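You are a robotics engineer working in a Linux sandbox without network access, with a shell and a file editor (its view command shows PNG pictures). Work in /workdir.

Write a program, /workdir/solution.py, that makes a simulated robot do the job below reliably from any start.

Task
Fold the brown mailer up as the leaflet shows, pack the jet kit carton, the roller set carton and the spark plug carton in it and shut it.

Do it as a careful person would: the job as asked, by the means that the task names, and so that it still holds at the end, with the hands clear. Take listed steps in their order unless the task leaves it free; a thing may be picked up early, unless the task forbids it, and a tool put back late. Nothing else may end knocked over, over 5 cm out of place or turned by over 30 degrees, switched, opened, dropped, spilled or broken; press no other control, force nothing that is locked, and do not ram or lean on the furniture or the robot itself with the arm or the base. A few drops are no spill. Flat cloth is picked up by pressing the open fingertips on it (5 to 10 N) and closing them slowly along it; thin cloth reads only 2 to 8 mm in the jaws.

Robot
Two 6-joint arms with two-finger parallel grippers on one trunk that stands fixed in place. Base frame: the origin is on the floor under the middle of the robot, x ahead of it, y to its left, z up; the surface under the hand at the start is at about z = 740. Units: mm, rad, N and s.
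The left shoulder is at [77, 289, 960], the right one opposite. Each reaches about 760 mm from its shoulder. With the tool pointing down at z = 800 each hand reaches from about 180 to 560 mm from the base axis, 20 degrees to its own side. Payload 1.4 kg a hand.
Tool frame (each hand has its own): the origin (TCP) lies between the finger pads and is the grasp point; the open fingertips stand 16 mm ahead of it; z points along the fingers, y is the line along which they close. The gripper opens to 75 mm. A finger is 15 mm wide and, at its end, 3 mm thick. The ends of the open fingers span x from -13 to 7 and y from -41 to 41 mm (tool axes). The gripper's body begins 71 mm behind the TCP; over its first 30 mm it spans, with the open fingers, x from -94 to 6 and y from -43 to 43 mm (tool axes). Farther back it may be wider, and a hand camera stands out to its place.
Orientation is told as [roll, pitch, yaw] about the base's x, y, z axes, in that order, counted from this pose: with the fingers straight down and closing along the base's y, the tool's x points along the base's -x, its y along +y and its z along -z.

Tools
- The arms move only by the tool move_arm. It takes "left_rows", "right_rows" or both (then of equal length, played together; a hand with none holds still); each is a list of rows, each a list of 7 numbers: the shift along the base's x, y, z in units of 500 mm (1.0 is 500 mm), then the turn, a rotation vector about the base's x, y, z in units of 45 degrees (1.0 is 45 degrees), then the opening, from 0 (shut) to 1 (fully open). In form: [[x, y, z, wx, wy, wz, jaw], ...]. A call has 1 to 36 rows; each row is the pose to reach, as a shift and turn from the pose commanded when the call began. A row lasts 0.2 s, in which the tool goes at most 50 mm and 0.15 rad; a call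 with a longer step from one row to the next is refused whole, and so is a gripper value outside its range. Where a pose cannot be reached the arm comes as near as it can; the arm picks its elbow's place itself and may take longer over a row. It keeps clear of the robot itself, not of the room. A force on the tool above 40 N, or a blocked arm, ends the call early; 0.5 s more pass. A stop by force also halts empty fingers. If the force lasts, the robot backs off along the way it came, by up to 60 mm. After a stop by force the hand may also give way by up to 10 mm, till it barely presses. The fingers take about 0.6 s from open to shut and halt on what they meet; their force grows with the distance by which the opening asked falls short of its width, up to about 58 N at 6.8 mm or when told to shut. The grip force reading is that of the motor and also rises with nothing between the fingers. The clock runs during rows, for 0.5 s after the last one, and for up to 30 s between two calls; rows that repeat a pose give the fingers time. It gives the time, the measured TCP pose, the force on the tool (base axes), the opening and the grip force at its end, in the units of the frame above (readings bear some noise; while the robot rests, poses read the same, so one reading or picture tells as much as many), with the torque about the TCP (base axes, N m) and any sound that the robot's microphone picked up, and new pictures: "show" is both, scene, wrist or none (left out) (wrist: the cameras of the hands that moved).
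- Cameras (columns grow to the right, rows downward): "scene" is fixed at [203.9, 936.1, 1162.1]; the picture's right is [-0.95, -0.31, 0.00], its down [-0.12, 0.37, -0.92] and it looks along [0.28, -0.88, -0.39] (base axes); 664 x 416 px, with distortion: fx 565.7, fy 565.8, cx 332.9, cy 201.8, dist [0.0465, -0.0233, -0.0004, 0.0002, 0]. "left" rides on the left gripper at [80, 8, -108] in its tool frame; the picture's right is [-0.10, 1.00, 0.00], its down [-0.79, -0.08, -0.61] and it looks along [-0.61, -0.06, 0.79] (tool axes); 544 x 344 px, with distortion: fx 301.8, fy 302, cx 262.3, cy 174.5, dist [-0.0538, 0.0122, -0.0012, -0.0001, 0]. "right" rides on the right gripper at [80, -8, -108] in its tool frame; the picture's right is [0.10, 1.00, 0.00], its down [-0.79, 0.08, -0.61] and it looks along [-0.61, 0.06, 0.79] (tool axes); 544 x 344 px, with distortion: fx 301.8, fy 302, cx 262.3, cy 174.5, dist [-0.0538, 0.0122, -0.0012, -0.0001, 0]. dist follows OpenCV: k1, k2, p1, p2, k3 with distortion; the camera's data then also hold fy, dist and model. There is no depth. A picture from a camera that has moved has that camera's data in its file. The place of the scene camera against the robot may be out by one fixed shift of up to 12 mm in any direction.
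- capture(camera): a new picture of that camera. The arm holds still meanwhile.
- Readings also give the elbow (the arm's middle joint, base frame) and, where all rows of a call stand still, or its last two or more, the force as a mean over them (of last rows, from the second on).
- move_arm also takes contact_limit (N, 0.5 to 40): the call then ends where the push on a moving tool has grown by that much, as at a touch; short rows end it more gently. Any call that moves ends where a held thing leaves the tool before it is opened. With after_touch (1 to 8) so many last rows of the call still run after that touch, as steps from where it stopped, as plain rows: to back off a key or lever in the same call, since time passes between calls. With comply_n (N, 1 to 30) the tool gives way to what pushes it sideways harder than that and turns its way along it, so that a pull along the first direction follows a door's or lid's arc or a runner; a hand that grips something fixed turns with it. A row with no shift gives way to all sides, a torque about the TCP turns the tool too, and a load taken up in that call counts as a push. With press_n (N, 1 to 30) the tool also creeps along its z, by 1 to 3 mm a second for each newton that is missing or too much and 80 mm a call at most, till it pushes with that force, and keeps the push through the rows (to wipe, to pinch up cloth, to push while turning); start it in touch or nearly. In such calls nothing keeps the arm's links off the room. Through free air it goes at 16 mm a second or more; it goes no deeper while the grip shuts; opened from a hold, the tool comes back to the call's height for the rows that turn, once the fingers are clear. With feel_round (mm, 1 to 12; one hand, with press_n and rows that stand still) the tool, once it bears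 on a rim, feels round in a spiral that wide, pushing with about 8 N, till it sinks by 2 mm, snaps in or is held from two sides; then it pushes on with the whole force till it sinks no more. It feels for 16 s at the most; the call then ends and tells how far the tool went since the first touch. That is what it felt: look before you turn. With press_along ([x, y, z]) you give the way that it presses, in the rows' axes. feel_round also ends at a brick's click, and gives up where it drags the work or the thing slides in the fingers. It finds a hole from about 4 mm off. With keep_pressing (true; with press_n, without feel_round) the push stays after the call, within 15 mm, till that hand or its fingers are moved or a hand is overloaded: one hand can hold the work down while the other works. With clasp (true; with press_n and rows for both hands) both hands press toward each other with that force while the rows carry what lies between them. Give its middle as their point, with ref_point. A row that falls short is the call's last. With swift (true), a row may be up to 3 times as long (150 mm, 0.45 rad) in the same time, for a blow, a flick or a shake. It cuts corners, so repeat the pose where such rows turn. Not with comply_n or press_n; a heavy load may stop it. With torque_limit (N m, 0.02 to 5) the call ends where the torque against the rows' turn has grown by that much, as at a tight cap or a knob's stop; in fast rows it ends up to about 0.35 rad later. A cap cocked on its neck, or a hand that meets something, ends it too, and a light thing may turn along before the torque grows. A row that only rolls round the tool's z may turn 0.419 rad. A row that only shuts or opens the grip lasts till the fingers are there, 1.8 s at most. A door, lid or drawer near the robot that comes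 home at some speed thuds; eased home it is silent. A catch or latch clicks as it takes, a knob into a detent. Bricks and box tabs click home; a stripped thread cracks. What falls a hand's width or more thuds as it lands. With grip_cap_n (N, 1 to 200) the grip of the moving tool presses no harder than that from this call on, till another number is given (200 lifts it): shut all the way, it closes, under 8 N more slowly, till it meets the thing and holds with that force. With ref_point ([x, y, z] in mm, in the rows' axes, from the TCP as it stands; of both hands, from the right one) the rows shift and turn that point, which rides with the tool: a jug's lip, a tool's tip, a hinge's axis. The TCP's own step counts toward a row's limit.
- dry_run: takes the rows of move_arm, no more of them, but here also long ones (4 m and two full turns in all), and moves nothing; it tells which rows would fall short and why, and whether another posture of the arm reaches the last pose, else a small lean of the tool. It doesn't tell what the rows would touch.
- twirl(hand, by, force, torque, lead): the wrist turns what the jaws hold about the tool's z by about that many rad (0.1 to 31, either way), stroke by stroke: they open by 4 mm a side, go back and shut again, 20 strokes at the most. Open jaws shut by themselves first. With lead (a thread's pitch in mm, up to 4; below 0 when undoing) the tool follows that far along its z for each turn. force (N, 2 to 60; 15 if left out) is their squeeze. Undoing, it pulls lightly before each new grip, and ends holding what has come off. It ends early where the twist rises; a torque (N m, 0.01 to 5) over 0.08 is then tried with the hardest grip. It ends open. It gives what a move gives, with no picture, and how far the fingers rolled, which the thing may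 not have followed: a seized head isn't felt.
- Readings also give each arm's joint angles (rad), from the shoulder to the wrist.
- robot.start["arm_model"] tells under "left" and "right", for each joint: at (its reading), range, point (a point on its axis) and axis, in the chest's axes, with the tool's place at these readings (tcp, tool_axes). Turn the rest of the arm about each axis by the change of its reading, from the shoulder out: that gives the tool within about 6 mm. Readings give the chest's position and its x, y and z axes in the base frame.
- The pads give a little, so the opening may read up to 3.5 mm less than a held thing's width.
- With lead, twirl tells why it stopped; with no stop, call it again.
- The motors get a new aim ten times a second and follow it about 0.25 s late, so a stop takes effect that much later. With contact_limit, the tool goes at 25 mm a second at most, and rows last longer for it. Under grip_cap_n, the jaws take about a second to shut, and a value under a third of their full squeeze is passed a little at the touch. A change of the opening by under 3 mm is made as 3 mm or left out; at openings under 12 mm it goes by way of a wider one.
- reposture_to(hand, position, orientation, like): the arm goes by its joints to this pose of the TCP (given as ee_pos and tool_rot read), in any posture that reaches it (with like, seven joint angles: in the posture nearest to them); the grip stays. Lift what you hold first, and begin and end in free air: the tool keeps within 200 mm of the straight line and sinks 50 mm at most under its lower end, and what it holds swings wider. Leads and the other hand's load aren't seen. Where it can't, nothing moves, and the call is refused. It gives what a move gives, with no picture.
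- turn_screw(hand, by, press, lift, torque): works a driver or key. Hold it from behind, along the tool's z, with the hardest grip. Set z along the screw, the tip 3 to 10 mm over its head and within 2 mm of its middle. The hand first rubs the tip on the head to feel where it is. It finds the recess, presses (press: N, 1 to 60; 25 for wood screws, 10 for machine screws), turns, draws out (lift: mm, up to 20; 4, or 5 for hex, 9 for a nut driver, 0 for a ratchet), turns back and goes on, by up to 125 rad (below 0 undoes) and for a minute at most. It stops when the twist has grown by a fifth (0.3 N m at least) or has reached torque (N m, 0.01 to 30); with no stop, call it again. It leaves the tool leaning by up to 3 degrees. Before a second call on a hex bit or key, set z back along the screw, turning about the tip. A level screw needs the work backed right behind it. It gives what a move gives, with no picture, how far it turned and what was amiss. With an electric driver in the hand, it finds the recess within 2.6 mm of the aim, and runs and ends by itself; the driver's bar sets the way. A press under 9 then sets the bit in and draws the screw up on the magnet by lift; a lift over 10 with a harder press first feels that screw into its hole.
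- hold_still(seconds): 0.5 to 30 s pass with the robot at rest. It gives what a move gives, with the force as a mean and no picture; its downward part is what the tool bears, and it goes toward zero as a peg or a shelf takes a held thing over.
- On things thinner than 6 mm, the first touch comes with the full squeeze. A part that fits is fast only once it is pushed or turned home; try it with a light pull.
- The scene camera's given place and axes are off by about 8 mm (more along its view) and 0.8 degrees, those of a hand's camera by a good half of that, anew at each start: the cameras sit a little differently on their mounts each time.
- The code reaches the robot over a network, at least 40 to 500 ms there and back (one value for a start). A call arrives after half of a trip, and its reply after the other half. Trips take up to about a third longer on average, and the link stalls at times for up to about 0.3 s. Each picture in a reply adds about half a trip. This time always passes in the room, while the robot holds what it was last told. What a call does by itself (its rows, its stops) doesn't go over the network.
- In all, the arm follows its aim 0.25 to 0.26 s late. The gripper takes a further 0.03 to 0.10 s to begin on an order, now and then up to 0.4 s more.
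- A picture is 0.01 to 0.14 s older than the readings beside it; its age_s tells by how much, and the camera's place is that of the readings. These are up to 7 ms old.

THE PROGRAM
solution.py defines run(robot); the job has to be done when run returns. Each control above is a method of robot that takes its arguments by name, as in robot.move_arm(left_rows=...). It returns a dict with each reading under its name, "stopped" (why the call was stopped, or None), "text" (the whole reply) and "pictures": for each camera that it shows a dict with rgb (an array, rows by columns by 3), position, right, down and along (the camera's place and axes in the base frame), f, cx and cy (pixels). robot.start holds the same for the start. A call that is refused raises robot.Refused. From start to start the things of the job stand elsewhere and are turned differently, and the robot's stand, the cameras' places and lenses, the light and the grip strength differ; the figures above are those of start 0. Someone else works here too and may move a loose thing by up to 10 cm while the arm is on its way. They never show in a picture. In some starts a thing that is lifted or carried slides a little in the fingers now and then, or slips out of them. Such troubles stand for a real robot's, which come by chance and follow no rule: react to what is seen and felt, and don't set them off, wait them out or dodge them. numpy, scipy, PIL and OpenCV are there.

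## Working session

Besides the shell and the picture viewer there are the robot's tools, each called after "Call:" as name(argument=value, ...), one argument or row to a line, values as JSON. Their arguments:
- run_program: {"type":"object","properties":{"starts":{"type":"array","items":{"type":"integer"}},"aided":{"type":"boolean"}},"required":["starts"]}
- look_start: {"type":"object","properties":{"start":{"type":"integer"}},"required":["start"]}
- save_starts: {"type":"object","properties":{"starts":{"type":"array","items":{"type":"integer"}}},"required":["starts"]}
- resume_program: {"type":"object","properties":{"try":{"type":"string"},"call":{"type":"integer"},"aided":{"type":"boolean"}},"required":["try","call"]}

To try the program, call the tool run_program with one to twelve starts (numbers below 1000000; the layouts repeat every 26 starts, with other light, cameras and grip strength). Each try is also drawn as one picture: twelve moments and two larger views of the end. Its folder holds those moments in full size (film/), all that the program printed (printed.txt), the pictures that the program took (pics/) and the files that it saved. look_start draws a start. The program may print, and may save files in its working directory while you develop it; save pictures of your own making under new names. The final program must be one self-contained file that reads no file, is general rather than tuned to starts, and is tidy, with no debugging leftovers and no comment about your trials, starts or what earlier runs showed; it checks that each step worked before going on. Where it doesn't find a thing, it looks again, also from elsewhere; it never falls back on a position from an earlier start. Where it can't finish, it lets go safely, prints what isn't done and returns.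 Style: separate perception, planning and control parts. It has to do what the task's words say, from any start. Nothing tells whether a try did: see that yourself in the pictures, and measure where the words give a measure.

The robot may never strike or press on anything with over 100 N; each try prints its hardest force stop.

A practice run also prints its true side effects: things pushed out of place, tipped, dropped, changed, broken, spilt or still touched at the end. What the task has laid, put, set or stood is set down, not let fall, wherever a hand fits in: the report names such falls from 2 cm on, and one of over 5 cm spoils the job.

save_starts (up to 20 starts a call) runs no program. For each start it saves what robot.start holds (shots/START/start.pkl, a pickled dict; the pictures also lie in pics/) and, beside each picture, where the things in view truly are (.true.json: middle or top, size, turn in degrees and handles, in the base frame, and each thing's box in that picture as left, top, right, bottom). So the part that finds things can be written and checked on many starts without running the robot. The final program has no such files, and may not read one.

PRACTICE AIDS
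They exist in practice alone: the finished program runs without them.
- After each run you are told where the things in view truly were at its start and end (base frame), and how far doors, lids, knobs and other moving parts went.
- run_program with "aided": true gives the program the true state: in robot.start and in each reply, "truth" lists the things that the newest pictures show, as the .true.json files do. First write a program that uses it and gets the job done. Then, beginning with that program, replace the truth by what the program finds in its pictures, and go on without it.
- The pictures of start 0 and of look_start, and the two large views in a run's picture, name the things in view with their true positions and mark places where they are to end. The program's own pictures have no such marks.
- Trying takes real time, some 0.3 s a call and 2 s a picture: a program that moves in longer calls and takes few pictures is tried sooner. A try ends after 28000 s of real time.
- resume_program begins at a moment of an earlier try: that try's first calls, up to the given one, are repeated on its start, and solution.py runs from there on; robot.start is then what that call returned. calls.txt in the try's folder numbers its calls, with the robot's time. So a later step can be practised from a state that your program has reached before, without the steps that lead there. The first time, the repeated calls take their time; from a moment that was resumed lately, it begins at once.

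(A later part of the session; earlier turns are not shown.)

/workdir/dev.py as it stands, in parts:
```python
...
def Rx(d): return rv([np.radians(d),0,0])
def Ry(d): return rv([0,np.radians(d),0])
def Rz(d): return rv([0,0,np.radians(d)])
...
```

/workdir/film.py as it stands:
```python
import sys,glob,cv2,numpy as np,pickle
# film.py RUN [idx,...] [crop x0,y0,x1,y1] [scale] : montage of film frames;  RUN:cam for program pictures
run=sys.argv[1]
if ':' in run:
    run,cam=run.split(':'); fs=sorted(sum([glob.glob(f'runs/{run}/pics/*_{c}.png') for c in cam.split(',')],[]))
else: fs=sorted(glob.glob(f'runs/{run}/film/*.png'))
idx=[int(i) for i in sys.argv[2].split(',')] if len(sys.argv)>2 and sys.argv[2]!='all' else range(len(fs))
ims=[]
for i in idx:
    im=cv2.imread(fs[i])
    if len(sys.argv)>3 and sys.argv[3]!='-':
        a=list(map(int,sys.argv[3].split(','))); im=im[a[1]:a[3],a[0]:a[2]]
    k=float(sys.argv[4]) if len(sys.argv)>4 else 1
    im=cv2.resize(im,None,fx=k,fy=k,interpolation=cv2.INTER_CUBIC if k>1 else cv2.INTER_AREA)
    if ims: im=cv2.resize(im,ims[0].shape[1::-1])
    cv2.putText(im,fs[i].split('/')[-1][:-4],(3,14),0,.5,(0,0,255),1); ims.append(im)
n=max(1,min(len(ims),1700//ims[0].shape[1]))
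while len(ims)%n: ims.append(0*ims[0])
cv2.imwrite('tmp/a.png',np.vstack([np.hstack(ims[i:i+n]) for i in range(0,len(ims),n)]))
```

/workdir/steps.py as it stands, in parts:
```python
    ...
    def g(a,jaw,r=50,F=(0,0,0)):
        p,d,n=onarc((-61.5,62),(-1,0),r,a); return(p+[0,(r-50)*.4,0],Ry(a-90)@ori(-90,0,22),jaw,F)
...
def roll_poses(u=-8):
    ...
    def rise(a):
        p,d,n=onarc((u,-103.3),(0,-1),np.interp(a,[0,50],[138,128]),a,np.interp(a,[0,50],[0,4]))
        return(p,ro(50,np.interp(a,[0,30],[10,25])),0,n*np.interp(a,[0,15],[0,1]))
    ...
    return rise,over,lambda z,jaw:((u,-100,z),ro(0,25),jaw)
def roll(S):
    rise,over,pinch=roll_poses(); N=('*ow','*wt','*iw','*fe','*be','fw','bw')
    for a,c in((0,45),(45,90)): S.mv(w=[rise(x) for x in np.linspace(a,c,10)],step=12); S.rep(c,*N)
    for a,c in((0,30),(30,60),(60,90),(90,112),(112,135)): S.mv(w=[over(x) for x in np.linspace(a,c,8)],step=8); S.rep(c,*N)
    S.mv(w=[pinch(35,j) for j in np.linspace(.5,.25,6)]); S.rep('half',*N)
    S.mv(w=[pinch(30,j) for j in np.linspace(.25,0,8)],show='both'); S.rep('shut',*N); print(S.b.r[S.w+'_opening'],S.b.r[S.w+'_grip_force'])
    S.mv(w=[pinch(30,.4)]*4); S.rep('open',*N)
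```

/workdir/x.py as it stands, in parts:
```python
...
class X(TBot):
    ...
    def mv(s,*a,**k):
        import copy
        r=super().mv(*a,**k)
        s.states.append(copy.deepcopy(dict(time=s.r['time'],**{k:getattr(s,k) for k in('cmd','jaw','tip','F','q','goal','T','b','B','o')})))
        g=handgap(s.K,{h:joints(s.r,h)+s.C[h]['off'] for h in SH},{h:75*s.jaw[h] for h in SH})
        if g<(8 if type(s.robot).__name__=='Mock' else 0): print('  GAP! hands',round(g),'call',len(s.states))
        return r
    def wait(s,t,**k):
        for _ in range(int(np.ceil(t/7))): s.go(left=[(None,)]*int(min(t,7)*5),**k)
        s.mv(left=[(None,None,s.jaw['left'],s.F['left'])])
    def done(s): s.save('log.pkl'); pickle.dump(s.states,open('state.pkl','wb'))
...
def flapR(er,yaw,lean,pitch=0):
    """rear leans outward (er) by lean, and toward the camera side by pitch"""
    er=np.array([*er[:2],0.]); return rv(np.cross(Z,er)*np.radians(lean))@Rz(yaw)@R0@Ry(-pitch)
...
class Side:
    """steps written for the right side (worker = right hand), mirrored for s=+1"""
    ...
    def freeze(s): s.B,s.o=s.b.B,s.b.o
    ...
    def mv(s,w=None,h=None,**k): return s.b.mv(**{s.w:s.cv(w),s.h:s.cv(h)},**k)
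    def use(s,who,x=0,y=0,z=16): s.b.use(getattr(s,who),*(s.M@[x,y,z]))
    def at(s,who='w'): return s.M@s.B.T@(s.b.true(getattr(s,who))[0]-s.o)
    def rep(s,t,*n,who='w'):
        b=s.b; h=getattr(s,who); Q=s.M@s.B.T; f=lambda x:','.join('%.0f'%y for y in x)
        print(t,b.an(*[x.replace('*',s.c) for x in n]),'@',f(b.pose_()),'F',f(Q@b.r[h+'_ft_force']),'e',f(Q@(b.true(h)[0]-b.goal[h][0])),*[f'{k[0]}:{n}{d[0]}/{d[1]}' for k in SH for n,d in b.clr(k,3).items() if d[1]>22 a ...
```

View /workdir/tmp/a.png

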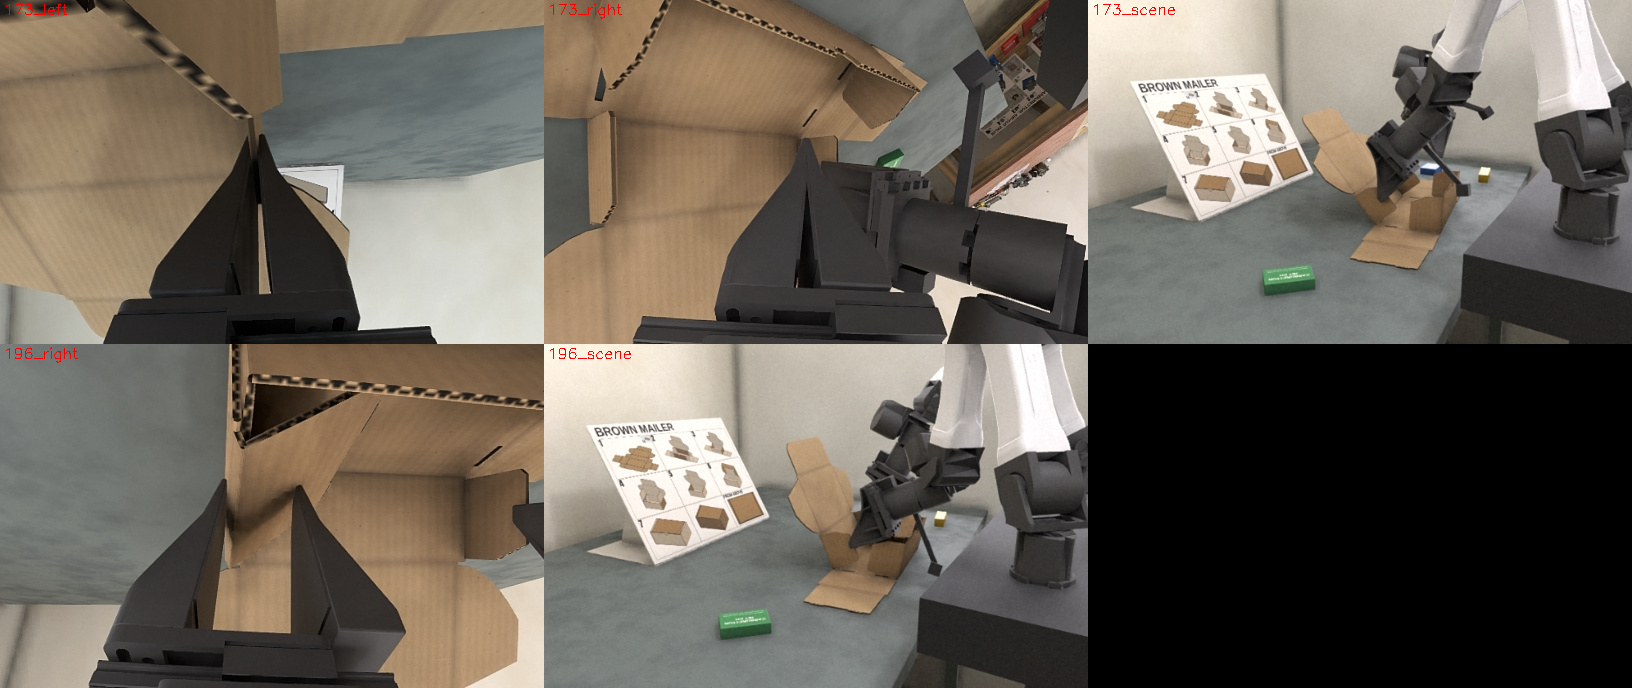

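```bash
cd /workdir && cat > solution.py <<'E'
import sys; sys.path.insert(0,'/workdir')
from steps import *
def run(robot):
    b=X(robot,6,'041_start6'); S=Side(b,1); g=eargrip; T=Side(b,-1); T.use('w')
    H=ori(0,0,-25); T.mv(w=[((-30,-160,110),H,0),((-30,-160,15),H,0)]); T.mv(w=[((-30,-160,2),H,0,(0,0,-6))],step=6)
    p=S.at(); O=np.array([61.5,-100,1.5]); t=lambda d,jaw,F,out=0:(O+Ry(-d)@(p-O)-out*ori(0,-58-d)[:,2],ori(0,-58-d),jaw,F)
    S.mv(w=[t(d,0,(0,0,-2)) for d in range(0,-16,-3)]); S.mv(w=[t(-15,.5,(0,0,0))]*4); S.rep('free','bw','lbe')
    S.freeze(); a=b.A['bw']
    S.mv(w=[g(a,3,.5)]); S.mv(w=[g(a,3,0)]*5); S.rep('grip','bw','lbe')
    T.mv(w=[((-30,-160,2),H,0),((-30,-160,70),H,0)])
    S.mv(w=[g(a,3,0,up=28)],step=8); S.rep('up','bw','lbe'); print(b.T['right inner wall']['centre'])
    T.B,T.o=S.B,S.o; rise,over,pinch=roll_poses(); p0,R,_,_=rise(0)
    T.mv(w=[(p0+[0,-45,70],R,0),(p0+[0,-45,5],R,0)]); T.mv(w=[(p0,R,0)],step=10)
    S.mv(w=[g(a,3,0),g(a,3,0,0,(0,0,-8))],step=8); T.rep('down','bw','row')
    S.mv(w=[g(x,3+x-a,0,0,(0,0,-8)) for x in np.linspace(a,90,14)]+[g(90,93-a,0,0,(0,0,-14))]); S.rep('s2','bw','lbe','rbe','l')
    roll(T)
    b.done()
E
python3 mock.py 041_start6 137
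```

```text
mock ok 22 calls
```

Call:
resume_program(
  try="runs/041_start6",
  call=137,
  aided=true,
)

```text
start 6: the program ran to its end; ended at 407 s after 22 calls; force stops 0; side effects: spares box left front ear is still touched; spares box left back ear is still touched; picture: runs/042_start6/film.png
truly, at the start (base frame, mm): brown mailer middle [373.0, 85.0, 741.0], turned -98.0 degrees; jet kit carton middle [424.0, 412.0, 748.0], turned 46.0 degrees; brown mailer inside top [377.0, 85.0, 743.0], turned -98.0 degrees; roller set carton middle [499.0, -298.0, 749.0], turned 95.0 degrees; spark plug carton middle [353.0, -313.0, 750.0], turned 102.0 degrees; brown mailer right inner wall middle [344.0, -132.0, 741.0], turned to 0.0 degrees (shut 90.0, open 0.0); brown mailer front wall middle [276.0, 98.0, 741.0], turned to 0.0 degrees (shut 90.0, open 0.0); brown mailer right wall top middle [349.0, -93.0, 741.0], turned to 0.0 degrees (shut 90.0, open 0.0); brown mailer right outer wall middle [355.0, -53.0, 741.0], turned to 0.0 degrees (shut 90.0, open 0.0); brown mailer right front ear middle [260.0, -28.0, 741.0], turned to -0.0 degrees (shut 90.0, open 0.0); brown mailer left front ear middle [295.0, 225.0, 741.0], turned to -0.0 degrees (shut 90.0, open 0.0); brown mailer left outer wall middle [392.0, 224.0, 741.0], turned to 0.0 degrees (shut 90.0, open 0.0); brown mailer right back ear middle [452.0, -54.0, 741.0], turned to 0.0 degrees (shut 90.0, open 0.0); brown mailer back wall middle [471.0, 72.0, 741.0], turned to -0.0 degrees (shut 90.0, open 0.0); brown mailer left wall top middle [397.0, 264.0, 741.0], turned to 0.0 degrees (shut 90.0, open 0.0); brown mailer left back ear middle [486.0, 199.0, 741.0], turned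 to 0.0 degrees (shut 90.0, open 0.0)
truly, at the end (base frame, mm): brown mailer middle [382.0, 34.0, 742.0], turned -79.0 degrees; jet kit carton middle [424.0, 412.0, 748.0], turned 46.0 degrees; spark plug carton middle [353.0, -313.0, 750.0], turned 102.0 degrees; brown mailer right front ear middle [366.0, -74.0, 778.0], turned to 83.0 degrees (shut 90.0, open 0.0); brown mailer left back ear middle [398.0, 139.0, 778.0], turned to 89.6 degrees (shut 90.0, open 0.0); brown mailer left front ear middle [326.0, 131.0, 778.0], turned to 77.9 degrees (shut 90.0, open 0.0); brown mailer right back ear middle [435.0, -57.0, 778.0], turned to 91.0 degrees (shut 90.0, open 0.0); brown mailer right outer wall middle [408.0, -104.0, 742.0], turned to 0.0 degrees (shut 90.0, open 0.0); brown mailer left outer wall middle [356.0, 171.0, 742.0], turned to 0.0 degrees (shut 90.0, open 0.0); brown mailer left lid wing middle [425.0, 163.0, 874.0], turned to 0.0 degrees (shut 90.0, open 0.0); brown mailer right wall top middle [415.0, -143.0, 742.0], turned to -0.1 degrees (shut 90.0, open 0.0); brown mailer left wall top middle [348.0, 210.0, 742.0], turned to 0.0 degrees (shut 90.0, open 0.0); brown mailer front wall middle [319.0, 22.0, 778.0], turned to 87.1 degrees (shut 90.0, open 0.0); brown mailer back wall middle [443.0, 45.0, 778.0], turned to 87.9 degrees (shut 90.0, open 0.0); brown mailer right lid wing middle [469.0, -71.0, 874.0], turned to -0.0 degrees (shut 90.0, open 0.0); brown mailer right inner wall middle [422.0, -182.0, 742.0], turned to 0.1 degrees (shut 90.0, open 0.0)
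truly, parts that move: brown mailer right inner wall turns from 90 (shut) to 0 (open) degrees: 0 at the start, 0 to 0.9 on the way, 0.1 at the end; brown mailer front wall turns from 90 (shut) to 0 (open) degrees: 0 at the start, 0 to 87.1 on the way, 87.1 at the end; brown mailer right wall top turns from 90 (shut) to 0 (open) degrees: 0 at the start, -0.1 to 0 on the way, -0.1 at the end; brown mailer right outer wall turns from 90 (shut) to 0 (open) degrees: 0 at the start, 0 to 1.9 on the way, 0 at the end; brown mailer right front ear turns from 90 (shut) to 0 (open) degrees: -0 at the start, -0 to 90.9 on the way, 83 at the end; brown mailer left front ear turns from 90 (shut) to 0 (open) degrees: -0 at the start, -0 to 77.9 on the way, 77.9 at the end; brown mailer left outer wall turns from 90 (shut) to 0 (open) degrees: 0 at the start, 0 to 0 on the way, 0 at the end; brown mailer right back ear turns from 90 (shut) to 0 (open) degrees: 0 at the start, 0 to 91.1 on the way, 91 at the end
free bw27 lbe90 @ 380,34,11,0 F -0,-1,0 e -1,-1,1
grip bw27 lbe90 @ 381,34,11,0 F 0,-1,0 e 1,0,3 l:lbe-1/26
up bw27 lbe86 @ 379,36,13,4 F -1,1,-1 e -2,-1,-3
[427.0, -178.0, 743.0]
down bw27 row0 @ 382,35,11,0 F 1,0,-1 e -2,1,1 l:lbe-1/26
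s2 bw88 lbe90 rbe91 l-0 @ 382,34,11,0 F -0,-3,20 e -3,-0,-1 l:lfe-1/66
45 row0 rwt0 riw0 rfe83 rbe91 fw87 bw88 @ 382,34,11,0 F 1,-1,-1 e -2,4,6 l:lfe-1/66
90 row0 rwt0 riw0 rfe83 rbe91 fw87 bw88 @ 382,34,11,0 F 1,-0,0 e -2,4,3 l:lfe-1/66
30 row0 rwt0 riw0 rfe83 rbe91 fw87 bw88 @ 382,34,11,0 F 2,-0,-1 e -6,5,2 l:lfe-1/66
60 row0 rwt0 riw0 rfe83 rbe91 fw87 bw88 @ 382,34,11,0 F 2,-0,-1 e -7,1,-1 l:lfe-1/66
90 row0 rwt0 riw0 rfe83 rbe91 fw87 bw88 @ 382,34,11,0 F -1,-0,0 e -9,-4,-4 l:lfe-1/66
112 row0 rwt0 riw0 rfe83 rbe91 fw87 bw88 @ 382,34,11,0 F -2,-1,1 e -4,-3,0 l:lfe-1/66
135 row0 rwt0 riw0 rfe86 rbe91 fw87 bw88 @ 382,34,11,0 F -1,-2,1 e -1,-1,4 l:lfe-1/66
half row0 rwt0 riw0 rfe84 rbe91 fw87 bw88 @ 382,34,11,0 F 1,1,-1 e -1,1,2 l:lfe-1/66
shut row0 rwt-0 riw0 rfe91 rbe91 fw87 bw88 @ 382,34,11,0 F -1,-1,1 e -1,0,5 l:lfe-1/66
2.1 52.5
open row0 rwt-0 riw0 rfe83 rbe91 fw87 bw88 @ 382,34,11,0 F -2,-1,-0 e -1,0,5 l:lfe-1/66
```

```bash
cd /workdir && cat > solution.py <<'E'
import sys; sys.path.insert(0,'/workdir')
from steps import *
def run(robot):
    b=X(robot,6,'042_start6'); S=Side(b,1); g=eargrip; T=Side(b,-1); a=b.A['bw']
    S.mv(w=[g(a,3,0,up=55)],step=8); S.rep('up','bw','lbe'); print(b.T['right inner wall']['centre'])
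    rise,over,pinch=roll_poses(); p0,R,_,_=rise(0)
    T.mv(w=[(p0+[0,-45,90],R,0),(p0+[0,-45,5],R,0)]); T.mv(w=[(p0,R,0)],step=10)
    S.mv(w=[g(a,3,0),g(a,3,0,0,(0,0,-8))],step=8); T.rep('down','bw','row')
    S.mv(w=[g(x,3+x-a,0,0,(0,0,-8)) for x in np.linspace(a,90,14)]+[g(90,93-a,0,0,(0,0,-14))]); S.rep('s2','bw','lbe','rbe','l')
    roll(T)
    T.mv(w=[pinch(110,.4)]); S.mv(w=[g(90,93-a,0)]*2+[g(90,93-a,.5)]*4+[g(90,93-a,.5,10,up=70)],show='both'); S.rep('end','bw','fw','row','rwt','riw')
    b.done()
E
python3 mock.py 042_start6 144
```

```text
mock ok 17 calls
```

Call:
resume_program(
  try="runs/042_start6",
  call=144,
  aided=true,
)

```text
start 6: the program ran to its end; ended at 414 s after 17 calls; force stops 0; side effects: none; picture: runs/043_start6/film.png
truly, at the start (base frame, mm): brown mailer middle [373.0, 85.0, 741.0], turned -98.0 degrees; jet kit carton middle [424.0, 412.0, 748.0], turned 46.0 degrees; brown mailer inside top [377.0, 85.0, 743.0], turned -98.0 degrees; roller set carton middle [499.0, -298.0, 749.0], turned 95.0 degrees; spark plug carton middle [353.0, -313.0, 750.0], turned 102.0 degrees; brown mailer right inner wall middle [344.0, -132.0, 741.0], turned to 0.0 degrees (shut 90.0, open 0.0); brown mailer front wall middle [276.0, 98.0, 741.0], turned to 0.0 degrees (shut 90.0, open 0.0); brown mailer right wall top middle [349.0, -93.0, 741.0], turned to 0.0 degrees (shut 90.0, open 0.0); brown mailer right outer wall middle [355.0, -53.0, 741.0], turned to 0.0 degrees (shut 90.0, open 0.0); brown mailer right front ear middle [260.0, -28.0, 741.0], turned to -0.0 degrees (shut 90.0, open 0.0); brown mailer left front ear middle [295.0, 225.0, 741.0], turned to -0.0 degrees (shut 90.0, open 0.0); brown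 mailer left outer wall middle [392.0, 224.0, 741.0], turned to 0.0 degrees (shut 90.0, open 0.0); brown mailer right back ear middle [452.0, -54.0, 741.0], turned to 0.0 degrees (shut 90.0, open 0.0); brown mailer back wall middle [471.0, 72.0, 741.0], turned to -0.0 degrees (shut 90.0, open 0.0); brown mailer left wall top middle [397.0, 264.0, 741.0], turned to 0.0 degrees (shut 90.0, open 0.0); brown mailer left back ear middle [486.0, 199.0, 741.0], turned to 0.0 degrees (shut 90.0, open 0.0)
truly, at the end (base frame, mm): brown mailer middle [374.0, 33.0, 742.0], turned -80.0 degrees; jet kit carton middle [424.0, 412.0, 748.0], turned 46.0 degrees; brown mailer inside top [377.0, 34.0, 743.0], turned -80.0 degrees; roller set carton middle [499.0, -298.0, 749.0], turned 95.0 degrees; spark plug carton middle [353.0, -313.0, 750.0], turned 102.0 degrees; brown mailer right front ear middle [357.0, -75.0, 778.0], turned to 83.0 degrees (shut 90.0, open 0.0); brown mailer left back ear middle [427.0, 144.0, 785.0], turned to 90.1 degrees (shut 90.0, open 0.0); brown mailer left front ear middle [319.0, 131.0, 778.0], turned to 77.2 degrees (shut 90.0, open 0.0); brown mailer right back ear middle [463.0, -52.0, 785.0], turned to 90.9 degrees (shut 90.0, open 0.0); brown mailer right outer wall middle [399.0, -105.0, 741.0], turned to -0.0 degrees (shut 90.0, open 0.0); brown mailer left outer wall middle [348.0, 171.0, 742.0], turned to 0.1 degrees (shut 90.0, open 0.0); brown mailer front wall middle [311.0, 22.0, 778.0], turned to 87.1 degrees (shut 90.0, open 0.0); brown mailer right wall top middle [406.0, -144.0, 742.0], turned to 0.1 degrees (shut 90.0, open 0.0); brown mailer left wall top middle [341.0, 210.0, 742.0], turned to 0.0 degrees (shut 90.0, open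 0.0); brown mailer left lid wing middle [517.0, 181.0, 822.0], turned to 0.0 degrees (shut 90.0, open 0.0); brown mailer back wall middle [463.0, 49.0, 764.0], turned to 37.6 degrees (shut 90.0, open 0.0)
truly, parts that move: brown mailer right inner wall turns from 90 (shut) to 0 (open) degrees: 0 at the start, 0 to 1.7 on the way, 0.3 at the end; brown mailer front wall turns from 90 (shut) to 0 (open) degrees: 0 at the start, 0 to 87.1 on the way, 87.1 at the end; brown mailer right wall top turns from 90 (shut) to 0 (open) degrees: 0 at the start, 0 to 0.1 on the way, 0.1 at the end; brown mailer right outer wall turns from 90 (shut) to 0 (open) degrees: 0 at the start, 0 to 2.2 on the way, -0 at the end; brown mailer right front ear turns from 90 (shut) to 0 (open) degrees: -0 at the start, -0 to 90.7 on the way, 83 at the end; brown mailer left front ear turns from 90 (shut) to 0 (open) degrees: -0 at the start, -0 to 77.9 on the way, 77.2 at the end; brown mailer left outer wall turns from 90 (shut) to 0 (open) degrees: 0 at the start, 0 to 0.1 on the way, 0.1 at the end; brown mailer right back ear turns from 90 (shut) to 0 (open) degrees: 0 at the start, 0 to 91.1 on the way, 90.9 at the end
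up bw27 lbe81 @ 382,36,14,9 F -2,-0,-2 e -2,-1,-3
[437.0, -174.0, 746.0]
down bw27 row-0 @ 382,36,11,0 F 1,-1,-0 e -1,-0,1
s2 bw88 lbe90 rbe91 l-0 @ 382,35,11,1 F -0,0,20 e -4,-0,-1 l:lfe-1/66
45 row0 rwt0 riw0 rfe83 rbe91 fw87 bw88 @ 382,35,11,1 F 4,-3,-3 e -1,4,6 l:lfe-1/66
90 row0 rwt0 riw0 rfe83 rbe91 fw87 bw88 @ 382,35,11,1 F 2,-1,-1 e -3,4,4 l:lfe-1/66
30 row0 rwt0 riw0 rfe83 rbe91 fw87 bw88 @ 382,35,11,0 F -0,-0,2 e -6,4,2 l:lfe-1/66
60 row0 rwt0 riw0 rfe83 rbe91 fw87 bw88 @ 382,35,11,0 F 3,-1,-1 e -8,2,-2 l:lfe-1/66
90 row0 rwt0 riw0 rfe83 rbe91 fw87 bw88 @ 382,35,11,0 F -0,-0,1 e -7,-4,-4 l:lfe-1/66
112 row0 rwt0 riw0 rfe83 rbe91 fw87 bw88 @ 382,35,11,0 F -1,0,0 e -4,-3,1 l:lfe-1/66
135 row0 rwt0 riw0 rfe86 rbe91 fw87 bw88 @ 382,35,11,0 F -1,-1,0 e -1,-0,4 l:lfe-1/46
half row0 rwt0 riw0 rfe84 rbe91 fw87 bw88 @ 382,35,11,0 F -1,-0,0 e -1,1,1 l:lfe-1/46
shut row0 rwt0 riw0 rfe91 rbe91 fw87 bw88 @ 382,35,11,0 F -1,-1,2 e 1,-0,5 l:lfe-1/66
2.1 53.5
open row0 rwt0 riw0 rfe83 rbe91 fw87 bw88 @ 382,35,11,0 F 0,1,-1 e 0,-0,5 l:lfe-1/66
end bw38 fw87 row-0 rwt0 riw0 @ 374,33,10,0 F 1,-0,-3 e 0,-2,3
```

```bash
cd /workdir && cat > solution.py <<'E'
import sys; sys.path.insert(0,'/workdir')
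from steps import *
def run(robot):
    b=X(robot,6,'043_start6'); S=Side(b,1); g=eargrip; T=Side(b,-1); a=27
    rise,over,pinch=roll_poses(); p0,R,_,_=rise(0)
    T.mv(w=[(p0+[0,0,30],R,0),(p0+[0,-50,30],R,0),(p0+[0,-50,5],R,0)])
    p,Q=b.goal['left']; p=S.M@S.B.T@(p-S.o); Q=S.M@S.B.T@Q@S.M; O=np.array([0,-103,0.])
    t=lambda d,N:(O+Rx(d)@(p-O),Rx(d)@Q,0,(0,0,-N))
    S.mv(w=[t(d,6) for d in(0,2,4,6,8)]); S.rep('up','bw','lbe','low'); print(b.T['right inner wall']['centre'])
    T.mv(w=[(p0,R,0)],step=10)
    S.mv(w=[t(4,6),t(0,6),t(0,12)],step=8); T.rep('down','bw','row')
    if b.A['row']>3: roll(T)
    T.mv(w=[pinch(110,.4)]); S.mv(w=[t(0,0)]*2+[(p,Q,.5)]*4+[(p+[-10,0,70],Q,.5)],show='both'); S.rep('end','bw','fw','row','rwt','riw')
    b.done()
E
python3 mock.py 043_start6 149
```

```text
mock ok 6 calls
```

Call:
resume_program(
  try="runs/043_start6",
  call=149,
  aided=true,
)

```text
start 6: the program ran to its end; ended at 421 s after 16 calls; force stops 0; side effects: spares box right inner is still touched; picture: runs/044_start6/film.png
truly, at the start (base frame, mm): brown mailer middle [373.0, 85.0, 741.0], turned -98.0 degrees; jet kit carton middle [424.0, 412.0, 748.0], turned 46.0 degrees; brown mailer inside top [377.0, 85.0, 743.0], turned -98.0 degrees; roller set carton middle [499.0, -298.0, 749.0], turned 95.0 degrees; spark plug carton middle [353.0, -313.0, 750.0], turned 102.0 degrees; brown mailer right inner wall middle [344.0, -132.0, 741.0], turned to 0.0 degrees (shut 90.0, open 0.0); brown mailer front wall middle [276.0, 98.0, 741.0], turned to 0.0 degrees (shut 90.0, open 0.0); brown mailer right wall top middle [349.0, -93.0, 741.0], turned to 0.0 degrees (shut 90.0, open 0.0); brown mailer right outer wall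 middle [355.0, -53.0, 741.0], turned to 0.0 degrees (shut 90.0, open 0.0); brown mailer right front ear middle [260.0, -28.0, 741.0], turned to -0.0 degrees (shut 90.0, open 0.0); brown mailer left front ear middle [295.0, 225.0, 741.0], turned to -0.0 degrees (shut 90.0, open 0.0); brown mailer left outer wall middle [392.0, 224.0, 741.0], turned to 0.0 degrees (shut 90.0, open 0.0); brown mailer right back ear middle [452.0, -54.0, 741.0], turned to 0.0 degrees (shut 90.0, open 0.0); brown mailer back wall middle [471.0, 72.0, 741.0], turned to -0.0 degrees (shut 90.0, open 0.0); brown mailer left wall top middle [397.0, 264.0, 741.0], turned to 0.0 degrees (shut 90.0, open 0.0); brown mailer left back ear middle [486.0, 199.0, 741.0], turned to 0.0 degrees (shut 90.0, open 0.0)
truly, at the end (base frame, mm): brown mailer middle [381.0, 34.0, 754.0], turned -79.0 degrees; jet kit carton middle [424.0, 412.0, 748.0], turned 46.0 degrees; roller set carton middle [499.0, -298.0, 749.0], turned 95.0 degrees; spark plug carton middle [353.0, -313.0, 750.0], turned 102.0 degrees; brown mailer right inner wall middle [420.0, -79.0, 836.0], turned to 36.1 degrees (shut 90.0, open 0.0); brown mailer right front ear middle [374.0, -72.0, 796.0], turned to 84.5 degrees (shut 90.0, open 0.0); brown mailer left front ear middle [333.0, 133.0, 797.0], turned to 75.9 degrees (shut 90.0, open 0.0); brown mailer right wall top middle [422.0, -109.0, 812.0], turned to 57.0 degrees (shut 90.0, open 0.0); brown mailer right outer wall middle [411.0, -89.0, 781.0], turned to 50.8 degrees (shut 90.0, open 0.0); brown mailer left back ear middle [441.0, 148.0, 782.0], turned to 89.9 degrees (shut 90.0, open 0.0); brown mailer left outer wall middle [354.0, 171.0, 754.0], turned to 0.1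 degrees (shut 90.0, open 0.0); brown mailer front wall middle [327.0, 23.0, 802.0], turned to 87.0 degrees (shut 90.0, open 0.0); brown mailer right back ear middle [479.0, -49.0, 782.0], turned to 89.3 degrees (shut 90.0, open 0.0); brown mailer left wall top middle [346.0, 210.0, 754.0], turned to 0.0 degrees (shut 90.0, open 0.0); brown mailer left inner wall middle [339.0, 249.0, 754.0], turned to -0.0 degrees (shut 90.0, open 0.0); brown mailer back wall middle [473.0, 52.0, 757.0], turned to 36.7 degrees (shut 90.0, open 0.0)
truly, parts that move: brown mailer right inner wall turns from 90 (shut) to 0 (open) degrees: 0 at the start, 0 to 67.7 on the way, 36.1 at the end; brown mailer front wall turns from 90 (shut) to 0 (open) degrees: 0 at the start, 0 to 87.6 on the way, 87 at the end; brown mailer right wall top turns from 90 (shut) to 0 (open) degrees: 0 at the start, 0 to 99.8 on the way, 57 at the end; brown mailer right outer wall turns from 90 (shut) to 0 (open) degrees: 0 at the start, 0 to 90.3 on the way, 50.8 at the end; brown mailer right front ear turns from 90 (shut) to 0 (open) degrees: -0 at the start, -0 to 90 on the way, 84.5 at the end; brown mailer left front ear turns from 90 (shut) to 0 (open) degrees: -0 at the start, -0 to 77.9 on the way, 75.9 at the end; brown mailer left outer wall turns from 90 (shut) to 0 (open) degrees: 0 at the start, 0 to 6.3 on the way, 0.1 at the end; brown mailer right back ear turns from 90 (shut) to 0 (open) degrees: 0 at the start, 0 to 91 on the way, 89.3 at the end
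up bw88 lbe88 low6 @ 383,36,11,6 F -0,1,8 e -2,-1,2
[426.0, -177.0, 778.0]
down bw88 row6 @ 383,36,11,0 F 1,-2,-1 e -2,-1,0 l:lfe-1/66 r:riw2/24
45 row40 rwt9 riw8 rfe83 rbe91 fw87 bw88 @ 383,35,11,0 F 4,-1,-2 e -0,1,3 l:lfe-1/46
90 row84 rwt7 riw7 rfe89 rbe91 fw87 bw88 @ 383,35,11,0 F 1,-2,0 e -1,2,2 l:lfe-1/46
30 row90 rwt16 riw14 rfe90 rbe91 fw87 bw88 @ 383,35,11,0 F 3,-2,2 e -2,4,7 l:lfe-1/66
60 row90 rwt40 riw13 rfe90 rbe91 fw87 bw88 @ 383,35,11,0 F -1,0,2 e -1,6,9 l:lfe-1/66
90 row90 rwt68 riw13 rfe90 rbe91 fw87 bw88 @ 383,35,11,0 F -1,-1,2 e 0,2,6 l:lfe-1/66
112 row90 rwt93 riw11 rfe90 rbe91 fw88 bw88 @ 383,35,11,0 F -2,-1,1 e -0,0,6 l:lfe-1/66
135 row90 rwt100 riw28 rfe90 rbe90 fw88 bw88 @ 383,35,12,0 F -5,-3,4 e 2,2,10 l:lfe-1/66 r:rwt-1/28
half row90 rwt99 riw62 rfe90 rbe90 fw88 bw88 @ 383,35,12,0 F 1,-1,1 e 5,4,8 l:lfe-1/66 r:rwt1/39
shut row89 rwt96 riw68 rfe90 rbe90 fw88 bw88 @ 383,35,12,0 F -2,-3,6 e 4,4,12 l:lfe-1/66 r:rwt-1/39
17.4 52.7
open row89 rwt92 riw59 rfe89 rbe90 fw88 bw88 @ 383,35,12,0 F 0,0,0 e 5,6,13 l:lfe-1/66
end bw37 fw87 row51 rwt57 riw36 @ 381,34,11,11 F 2,3,-3 e 1,-3,2
```

```bash
cd /workdir && ls runs/044_start6/pics/*.png && python3 film.py 044_start6:right 1 - 3 && cat runs/044_start6/calls.txt | tail -16 | tr '\n' ';'
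```

```text
runs/044_start6/pics/207_right.png
runs/044_start6/pics/207_scene.png
runs/044_start6/pics/210_left.png
runs/044_start6/pics/210_scene.pngTraceback (most recent call last):
  File "/workdir/film.py", line 10, in <module>
    im=cv2.imread(fs[i])
                  ~~^^^
IndexError: list index out of range
```

View /workdir/tmp/a.png

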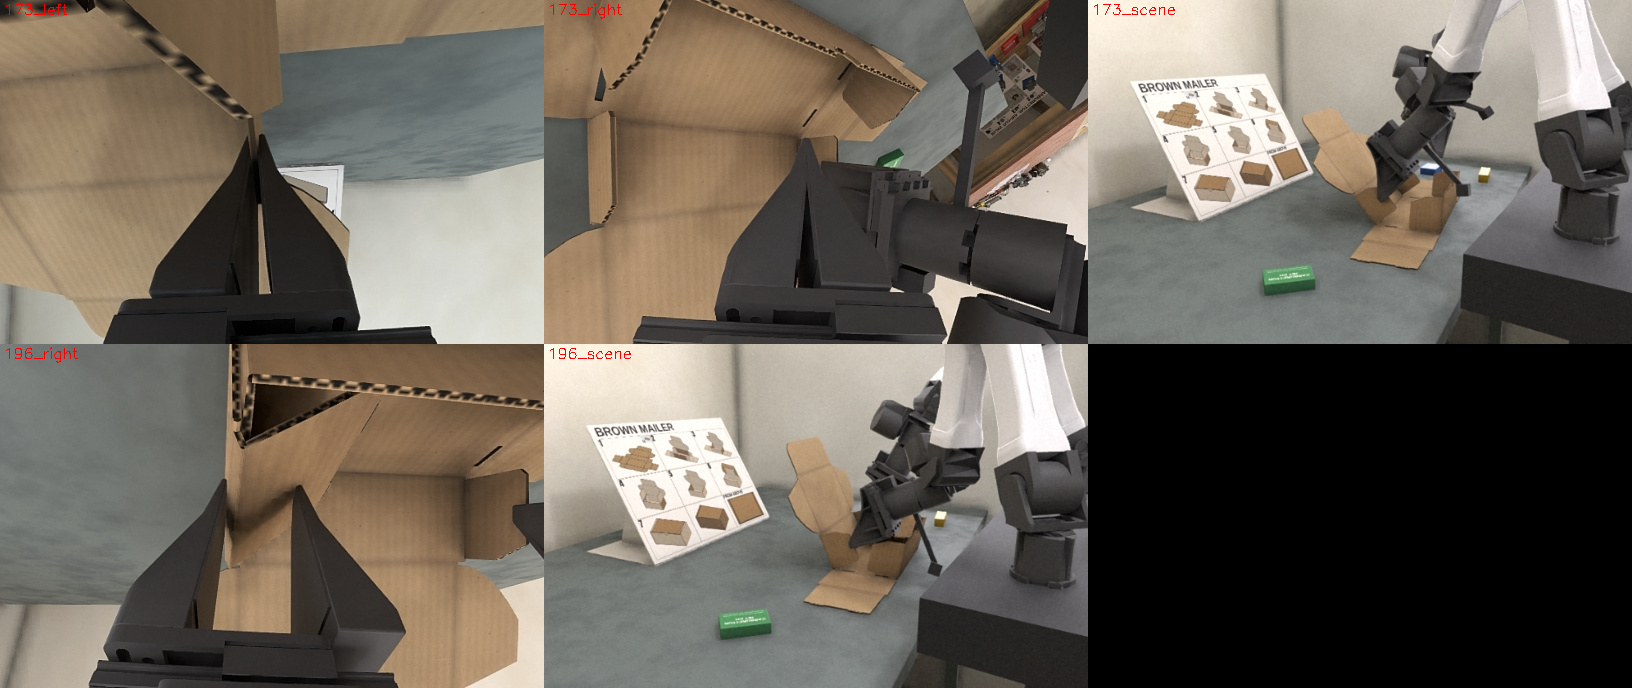

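```bash
cd /workdir && python3 film.py 044_start6:right 0 130,0,400,260 3.2 && cat runs/044_start6/calls.txt | tail -16 | cut -d' ' -f1,2 | tr '\n' ';'
```

```text
150 386.1;151 388.1;152 390.0;153 391.5;154 394.1;155 396.8;156 399.2;157 401.5;158 403.7;159 406.0;160 408.3;161 411.1;162 413.7;163 415.9;164 417.2;165 420.5;
```

View /workdir/tmp/a.png

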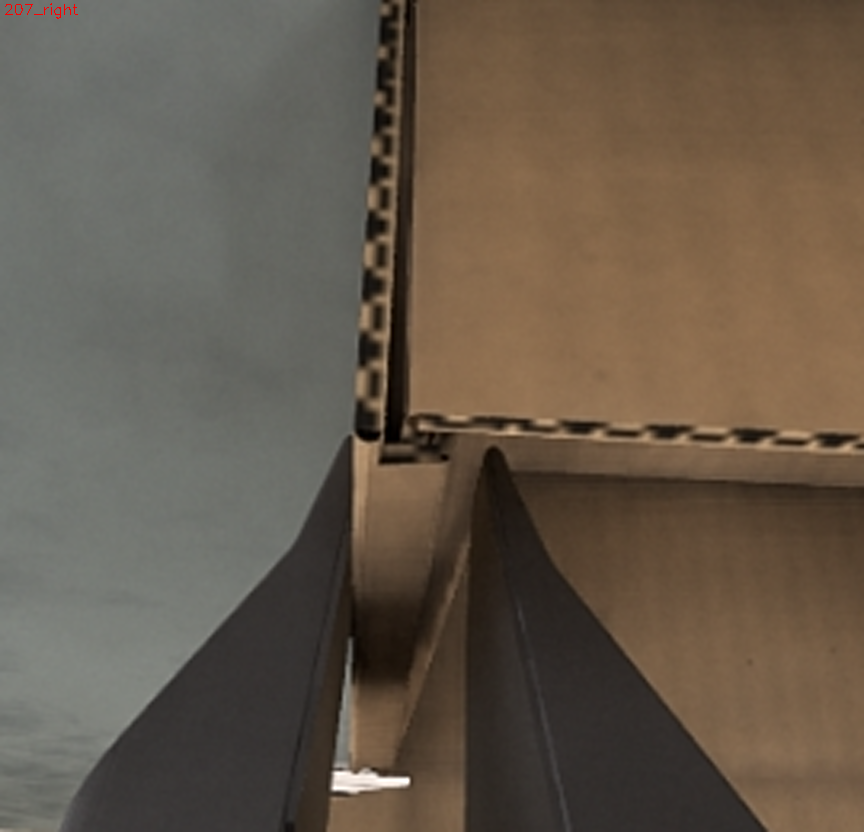

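```bash
cd /workdir && cat > solution.py <<'E'
import sys; sys.path.insert(0,'/workdir')
from steps import *
def run(robot):
    b=X(robot,6,'044_start6'); S=Side(b,1); T=Side(b,-1); R=flapR((0,-1),0,0,25); N=('*ow','*wt','*iw','fw','bw')
    pinch=lambda z,gap:((-8,-104.8+max(gap,10)/2,z),R,gap/75)
    T.mv(w=[pinch(40,40),pinch(8,36)],step=6); T.rep('deep',*N)
    for i in range(3):
        T.mv(w=[pinch(8,j) for j in np.linspace(30,0,10)]); T.rep('shut',*N); print(b.r['right_opening'],b.r['right_grip_force'],b.r.get('sound'))
        T.mv(w=[pinch(8,30)]*4); T.rep('open',*N)
    p,Q=b.goal['left']; p=S.M@S.B.T@(p-S.o); Q=S.M@S.B.T@Q@S.M
    T.mv(w=[((-8,-100,8),R,.4),((-8,-100,120),R,.4)]); T.rep('off',*N); S.mv(w=[(p,Q,0)]*2+[(p,Q,.4)]*4+[(p+[-10,0,70],Q,.4)],show='both'); T.rep('end',*N)
    b.done()
E
python3 mock.py 044_start6 163
```

```text
mock ok 9 calls
```

Call:
resume_program(
  try="runs/044_start6",
  call=163,
  aided=true,
)

```text
start 6: the program ran to its end; ended at 436 s after 9 calls; force stops 0; side effects: none; picture: runs/045_start6/film.png
truly, at the start (base frame, mm): brown mailer middle [373.0, 85.0, 741.0], turned -98.0 degrees; jet kit carton middle [424.0, 412.0, 748.0], turned 46.0 degrees; brown mailer inside top [377.0, 85.0, 743.0], turned -98.0 degrees; roller set carton middle [499.0, -298.0, 749.0], turned 95.0 degrees; spark plug carton middle [353.0, -313.0, 750.0], turned 102.0 degrees; brown mailer right inner wall middle [344.0, -132.0, 741.0], turned to 0.0 degrees (shut 90.0, open 0.0); brown mailer front wall middle [276.0, 98.0, 741.0], turned to 0.0 degrees (shut 90.0, open 0.0); brown mailer right wall top middle [349.0, -93.0, 741.0], turned to 0.0 degrees (shut 90.0, open 0.0); brown mailer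 right outer wall middle [355.0, -53.0, 741.0], turned to 0.0 degrees (shut 90.0, open 0.0); brown mailer right front ear middle [260.0, -28.0, 741.0], turned to -0.0 degrees (shut 90.0, open 0.0); brown mailer left front ear middle [295.0, 225.0, 741.0], turned to -0.0 degrees (shut 90.0, open 0.0); brown mailer left outer wall middle [392.0, 224.0, 741.0], turned to 0.0 degrees (shut 90.0, open 0.0); brown mailer right back ear middle [452.0, -54.0, 741.0], turned to 0.0 degrees (shut 90.0, open 0.0); brown mailer back wall middle [471.0, 72.0, 741.0], turned to -0.0 degrees (shut 90.0, open 0.0); brown mailer left wall top middle [397.0, 264.0, 741.0], turned to 0.0 degrees (shut 90.0, open 0.0); brown mailer left back ear middle [486.0, 199.0, 741.0], turned to 0.0 degrees (shut 90.0, open 0.0)
truly, at the end (base frame, mm): brown mailer middle [431.0, 10.0, 741.0], turned -75.0 degrees; jet kit carton middle [424.0, 412.0, 748.0], turned 46.0 degrees; roller set carton middle [499.0, -298.0, 749.0], turned 95.0 degrees; spark plug carton middle [353.0, -313.0, 750.0], turned 102.0 degrees; brown mailer left lid wing middle [463.0, 143.0, 874.0], turned to 0.0 degrees (shut 90.0, open 0.0); brown mailer right wall top middle [458.0, -87.0, 815.0], turned to 82.7 degrees (shut 90.0, open 0.0); brown mailer right front ear middle [424.0, -96.0, 778.0], turned to 89.5 degrees (shut 90.0, open 0.0); brown mailer front wall middle [371.0, -7.0, 778.0], turned to 87.9 degrees (shut 90.0, open 0.0); brown mailer right inner wall middle [457.0, -83.0, 779.0], turned to 96.7 degrees (shut 90.0, open 0.0); brown mailer right outer wall middle [459.0, -90.0, 778.0], turned to 89.6 degrees (shut 90.0, open 0.0); brown mailer lid middle [495.0, 28.0, 874.0], turned to 0.4 degrees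 (shut 90.0, open 0.0); brown mailer left back ear middle [438.0, 116.0, 778.0], turned to 89.0 degrees (shut 90.0, open 0.0); brown mailer tuck flap middle [498.0, 28.0, 967.0], turned to 0.3 degrees (shut 90.0, open 0.0); brown mailer left front ear middle [368.0, 103.0, 778.0], turned to 75.4 degrees (shut 90.0, open 0.0); brown mailer right lid wing middle [527.0, -87.0, 874.0], turned to -0.0 degrees (shut 90.0, open 0.0); brown mailer right back ear middle [492.0, -77.0, 778.0], turned to 89.5 degrees (shut 90.0, open 0.0)
truly, parts that move: brown mailer right inner wall turns from 90 (shut) to 0 (open) degrees: 0 at the start, 0 to 99.2 on the way, 96.7 at the end; brown mailer front wall turns from 90 (shut) to 0 (open) degrees: 0 at the start, 0 to 87.9 on the way, 87.9 at the end; brown mailer right wall top turns from 90 (shut) to 0 (open) degrees: 0 at the start, 0 to 99.8 on the way, 82.7 at the end; brown mailer right outer wall turns from 90 (shut) to 0 (open) degrees: 0 at the start, 0 to 90.3 on the way, 89.6 at the end; brown mailer right front ear turns from 90 (shut) to 0 (open) degrees: -0 at the start, -0 to 90 on the way, 89.5 at the end; brown mailer left front ear turns from 90 (shut) to 0 (open) degrees: -0 at the start, -0 to 77.7 on the way, 75.4 at the end; brown mailer left outer wall turns from 90 (shut) to 0 (open) degrees: 0 at the start, 0 to 6.3 on the way, 0.5 at the end; brown mailer right back ear turns from 90 (shut) to 0 (open) degrees: 0 at the start, 0 to 90.9 on the way, 89.5 at the end
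deep row89 rwt98 riw57 fw88 bw88 @ 383,35,12,0 F 0,-1,1 e 4,1,10 l:lfe-1/66 r:row-1/28 r:rwt-1/46
  > stopped in row 7 (right hand): the held thing left the tool; the commanded pose is now the measured one
shut row90 rwt80 riw99 fw88 bw86 @ 388,35,12,3 F -1,-0,-2 e 0,0,0
10.9 0.0 None
  > heard: click, click
open row90 rwt80 riw99 fw88 bw87 @ 386,35,12,1 F -0,-1,0 e 0,1,1 l:lfe0/66 r:rbe2/33 r:row-1/56 r:rwt-1/71 r:riw2/80
shut row90 rwt81 riw99 fw88 bw88 @ 384,37,12,0 F 1,2,-0 e -1,1,-2 l:lfe1/66 l:lbe-1/23 r:rfe2/73 r:rbe3/39 r:row0/51 r:rwt-1/50 r:riw-1/78
8.6 35.3 None
open row90 rwt82 riw98 fw88 bw88 @ 384,37,12,0 F -1,0,-0 e 1,2,2 l:lfe1/66 l:lbe-1/23 r:rbe3/23 r:row0/47 r:rwt0/47 r:riw3/80
shut row90 rwt83 riw98 fw88 bw88 @ 384,36,12,0 F -1,-1,1 e -1,1,-2 l:lfe0/66 r:rfe2/45 r:rbe2/30 r:row-1/49 r:rwt-1/59 r:riw0/80
8.6 36.8 None
open row90 rwt83 riw97 fw88 bw88 @ 384,36,12,0 F -1,-1,0 e 1,1,1 l:lfe0/66 r:rbe2/25 r:row-1/47 r:rwt-1/47 r:riw2/80
off row90 rwt83 riw97 fw88 bw88 @ 384,36,12,0 F -2,-0,-2 e -1,2,-2 l:lfe0/66
end row90 rwt83 riw97 fw88 bw88 @ 431,10,15,0 F -0,-0,-1 e -1,2,-3
```

```bash
cd /workdir
python3 - <<'E'
s=open('/workdir/steps.py').read()
s=s[:s.index('def roll(S)')]
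s+='''def roll(S,q=0):
    rise,over,_=roll_poses(); N=('*ow','*wt','*iw','fw','bw'); R=flapR((0,-1),0,0,25); b=S.b
    S.mv(w=[rise(x) for x in np.linspace(0,90,19)]+[over(x) for x in np.linspace(0,135,19)],step=12); S.rep('over',*N)
    pinch=lambda z,gap:((-8,-104.8+max(gap,10)/2,z),R,gap/75)
    S.mv(w=[pinch(30,36),pinch(10,36)],step=6); S.rep('deep',*N)
    S.mv(w=[pinch(10,j) for j in np.linspace(30,0,10)]); S.rep('shut',*N)
    S.mv(w=[((-8,-100,14),R,.4)]*3+[((-30,-100,120),R,.4)]); S.rep('open',*N)
def frontgrip(S,on):
    g=lambda jaw,r=50,F=(0,0,0):((-61.5-r*.035,62+(r-50)*.4,r),ori(-90,0,22),jaw,F)
    if on: S.mv(h=[g(.5,125)]); S.mv(h=[g(.5)],step=20); S.mv(h=[g(0)]*4+[g(0,50,(0,0,-12))])
    else: S.mv(h=[g(0)]+[g(.5)]*4+[g(.5,125)],step=20)
def wing(S,gap1=13,uh=65.5,z=120):
    def w(e,gap=None):
        t=np.radians(e); d=np.array([-np.sin(t),-np.cos(t),0]); m=np.array([np.cos(t),-np.sin(t),0])
        R=Rz(np.interp(e,[0,60],[22,0]))@ori(-90,0,-42); P=np.array([uh,-92.3,z])+38*d+m*np.interp(e,[45,90],[6,2])
        gap=gap or np.interp(e,[0,90,135],[20,65,40])
        return(P+R[:,1]*gap/2,R,gap/75,-m*np.interp(e,[100,135],[2.5,1]))
    p,R,j,_=w(0); N=('*lw','l','bw')
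    S.mv(w=[((0,-230,200),R,j),(p+[18,-70,30],R,j),(p+[18,0,0],R,j)])
    for a,c in((0,45),(45,90),(90,135)): S.mv(w=[w(e) for e in np.linspace(a,c,7)],step=8); S.rep(c,*N)
    R=ori(-90,0,-42); pin=lambda g,out=0,F=(0,0,0):(np.array([uh+1.5-min(g,30)/2,-55,z])-out*R[:,2],R,g/75,F)
    S.mv(w=[pin(g) for g in np.linspace(36,gap1,7)]); S.rep('pinch',*N); print(S.b.r[S.w+'_opening'],S.b.r[S.w+'_grip_force'])
    return pin
def unwing(S,pin):
    S.mv(w=[pin(g) for g in(20,30,45,60,75)]); p,R,j,_=pin(75); S.mv(w=[(p+[0,-75,10],R,j),(p+[-40,-130,80],R,j)],step=20); S.rep('rest','*lw','l','tf')
def straddle(l,t,gap,lean,f=0,r=45,v=-35,back=2,uh=64):
    dr=lambda a:np.array([-np.sin(np.radians(a)),0,np.cos(np.radians(a))])
    n=dr(l+t+90); P=np.array([uh,v,74.7])+119.5*dr(l)+r*dr(l+t)-back*n; R=Ry(lean)@ori(90,0,-30)
    return(P-R[:,1]*gap/2,R,gap/75,f*n)
'''
open('/workdir/steps.py','w').write(s)
E
cat > solution.py <<'E'
import sys; sys.path.insert(0,'/workdir')
from steps import *
def run(robot):
    b=X(robot,6,'045_start6'); T=Side(b,-1); R=flapR((0,-1),0,0,25); P=np.array([-8,-100,35.])
    b.mv(left=[((330,280,920),ori(0,-20),0)])
    T.mv(w=[((-30,-100,120),R,.5),(P,R,.5)]); T.mv(w=[(P,R,0)]*4)
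    T.B=Rz(0); T.o=np.array([360,0,740.]); T.mv(w=[(P,R,0)],step=10); T.rep('moved','bw','fw')
    S=Side(b,1); S.use('w'); rise,over,_=roll_poses(); p0,Q,_,_=rise(0); O=np.array([0,-105,0.])
    t=lambda d,N:(O+Rx(d)@(P-O),Rx(d)@R,0,(0,0,-N))
    S.mv(w=[(p0+[0,-50,90],Q,0),(p0+[0,-50,5],Q,0)]); T.mv(w=[t(3,4),t(6,4)]); S.mv(w=[(p0,Q,0)],step=10); T.mv(w=[t(3,4),t(0,12)]); S.rep('down','low')
    roll(S)
    T.mv(w=[t(0,0)]+[(P,R,.5)]*4+[((-30,-100,130),R,.5),((-20,-200,190),R,.5)])
    T.freeze(); T.use('h'); frontgrip(T,1); pin=wing(T); b.wait(6); unwing(T,pin); frontgrip(T,0)
    b.mv(left=[((340,220,940),None,.5)])
    S.freeze(); frontgrip(S,1); pin=wing(S); frontgrip(S,0)
    b.done()
E
python3 mock.py 045_start6 172
```

```text
IK! right [ 491.77 -211.83  940.  ] 9.7 [0.05 0.76 0.98 1.54 1.3  0.58]
IK! right [ 491.77 -211.83  940.  ] 67.2 [0.03 0.93 0.69 1.54 1.25 0.61]
IK! right [ 491.77 -211.83  940.  ] 155.8 [-0.    0.98  0.57  1.54  1.19  0.65]
IK! right [ 491.77 -211.83  940.  ] 151.8 [-0.03  1.01  0.59  1.54  1.14  0.69]
IK! right [ 491.77 -211.83  940.  ] 152.6 [-0.05  1.04  0.59  1.54  1.08  0.73]
IK! right [ 491.77 -211.83  940.  ] 154.8 [-0.07  1.06  0.59  1.5   1.02  0.77]
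IK! right [ 578.2  -153.47  890.  ] 134.7 [-0.04  1.1   0.59  1.46  1.    0.81]
IK! right [ 578.2  -153.47  890.  ] 117.1 [-0.02  1.13  0.59  1.42  0.99  0.86]
IK! right [ 578.2  -153.47  890.  ] 103.9 [0.01 1.16 0.59 1.39 0.97 0.91]
IK! right [ 578.2  -153.47  890.  ] 96.9 [0.03 1.19 0.59 1.37 0.96 0.96]
IK! right [559.7  -85.96 860.  ] 88.7 [0.07 1.21 0.59 1.37 0.94 0.99]
IK! right [559.7  -85.96 860.  ] 80.6 [0.11 1.23 0.59 1.37 0.93 1.03]
mock ok 37 calls
```

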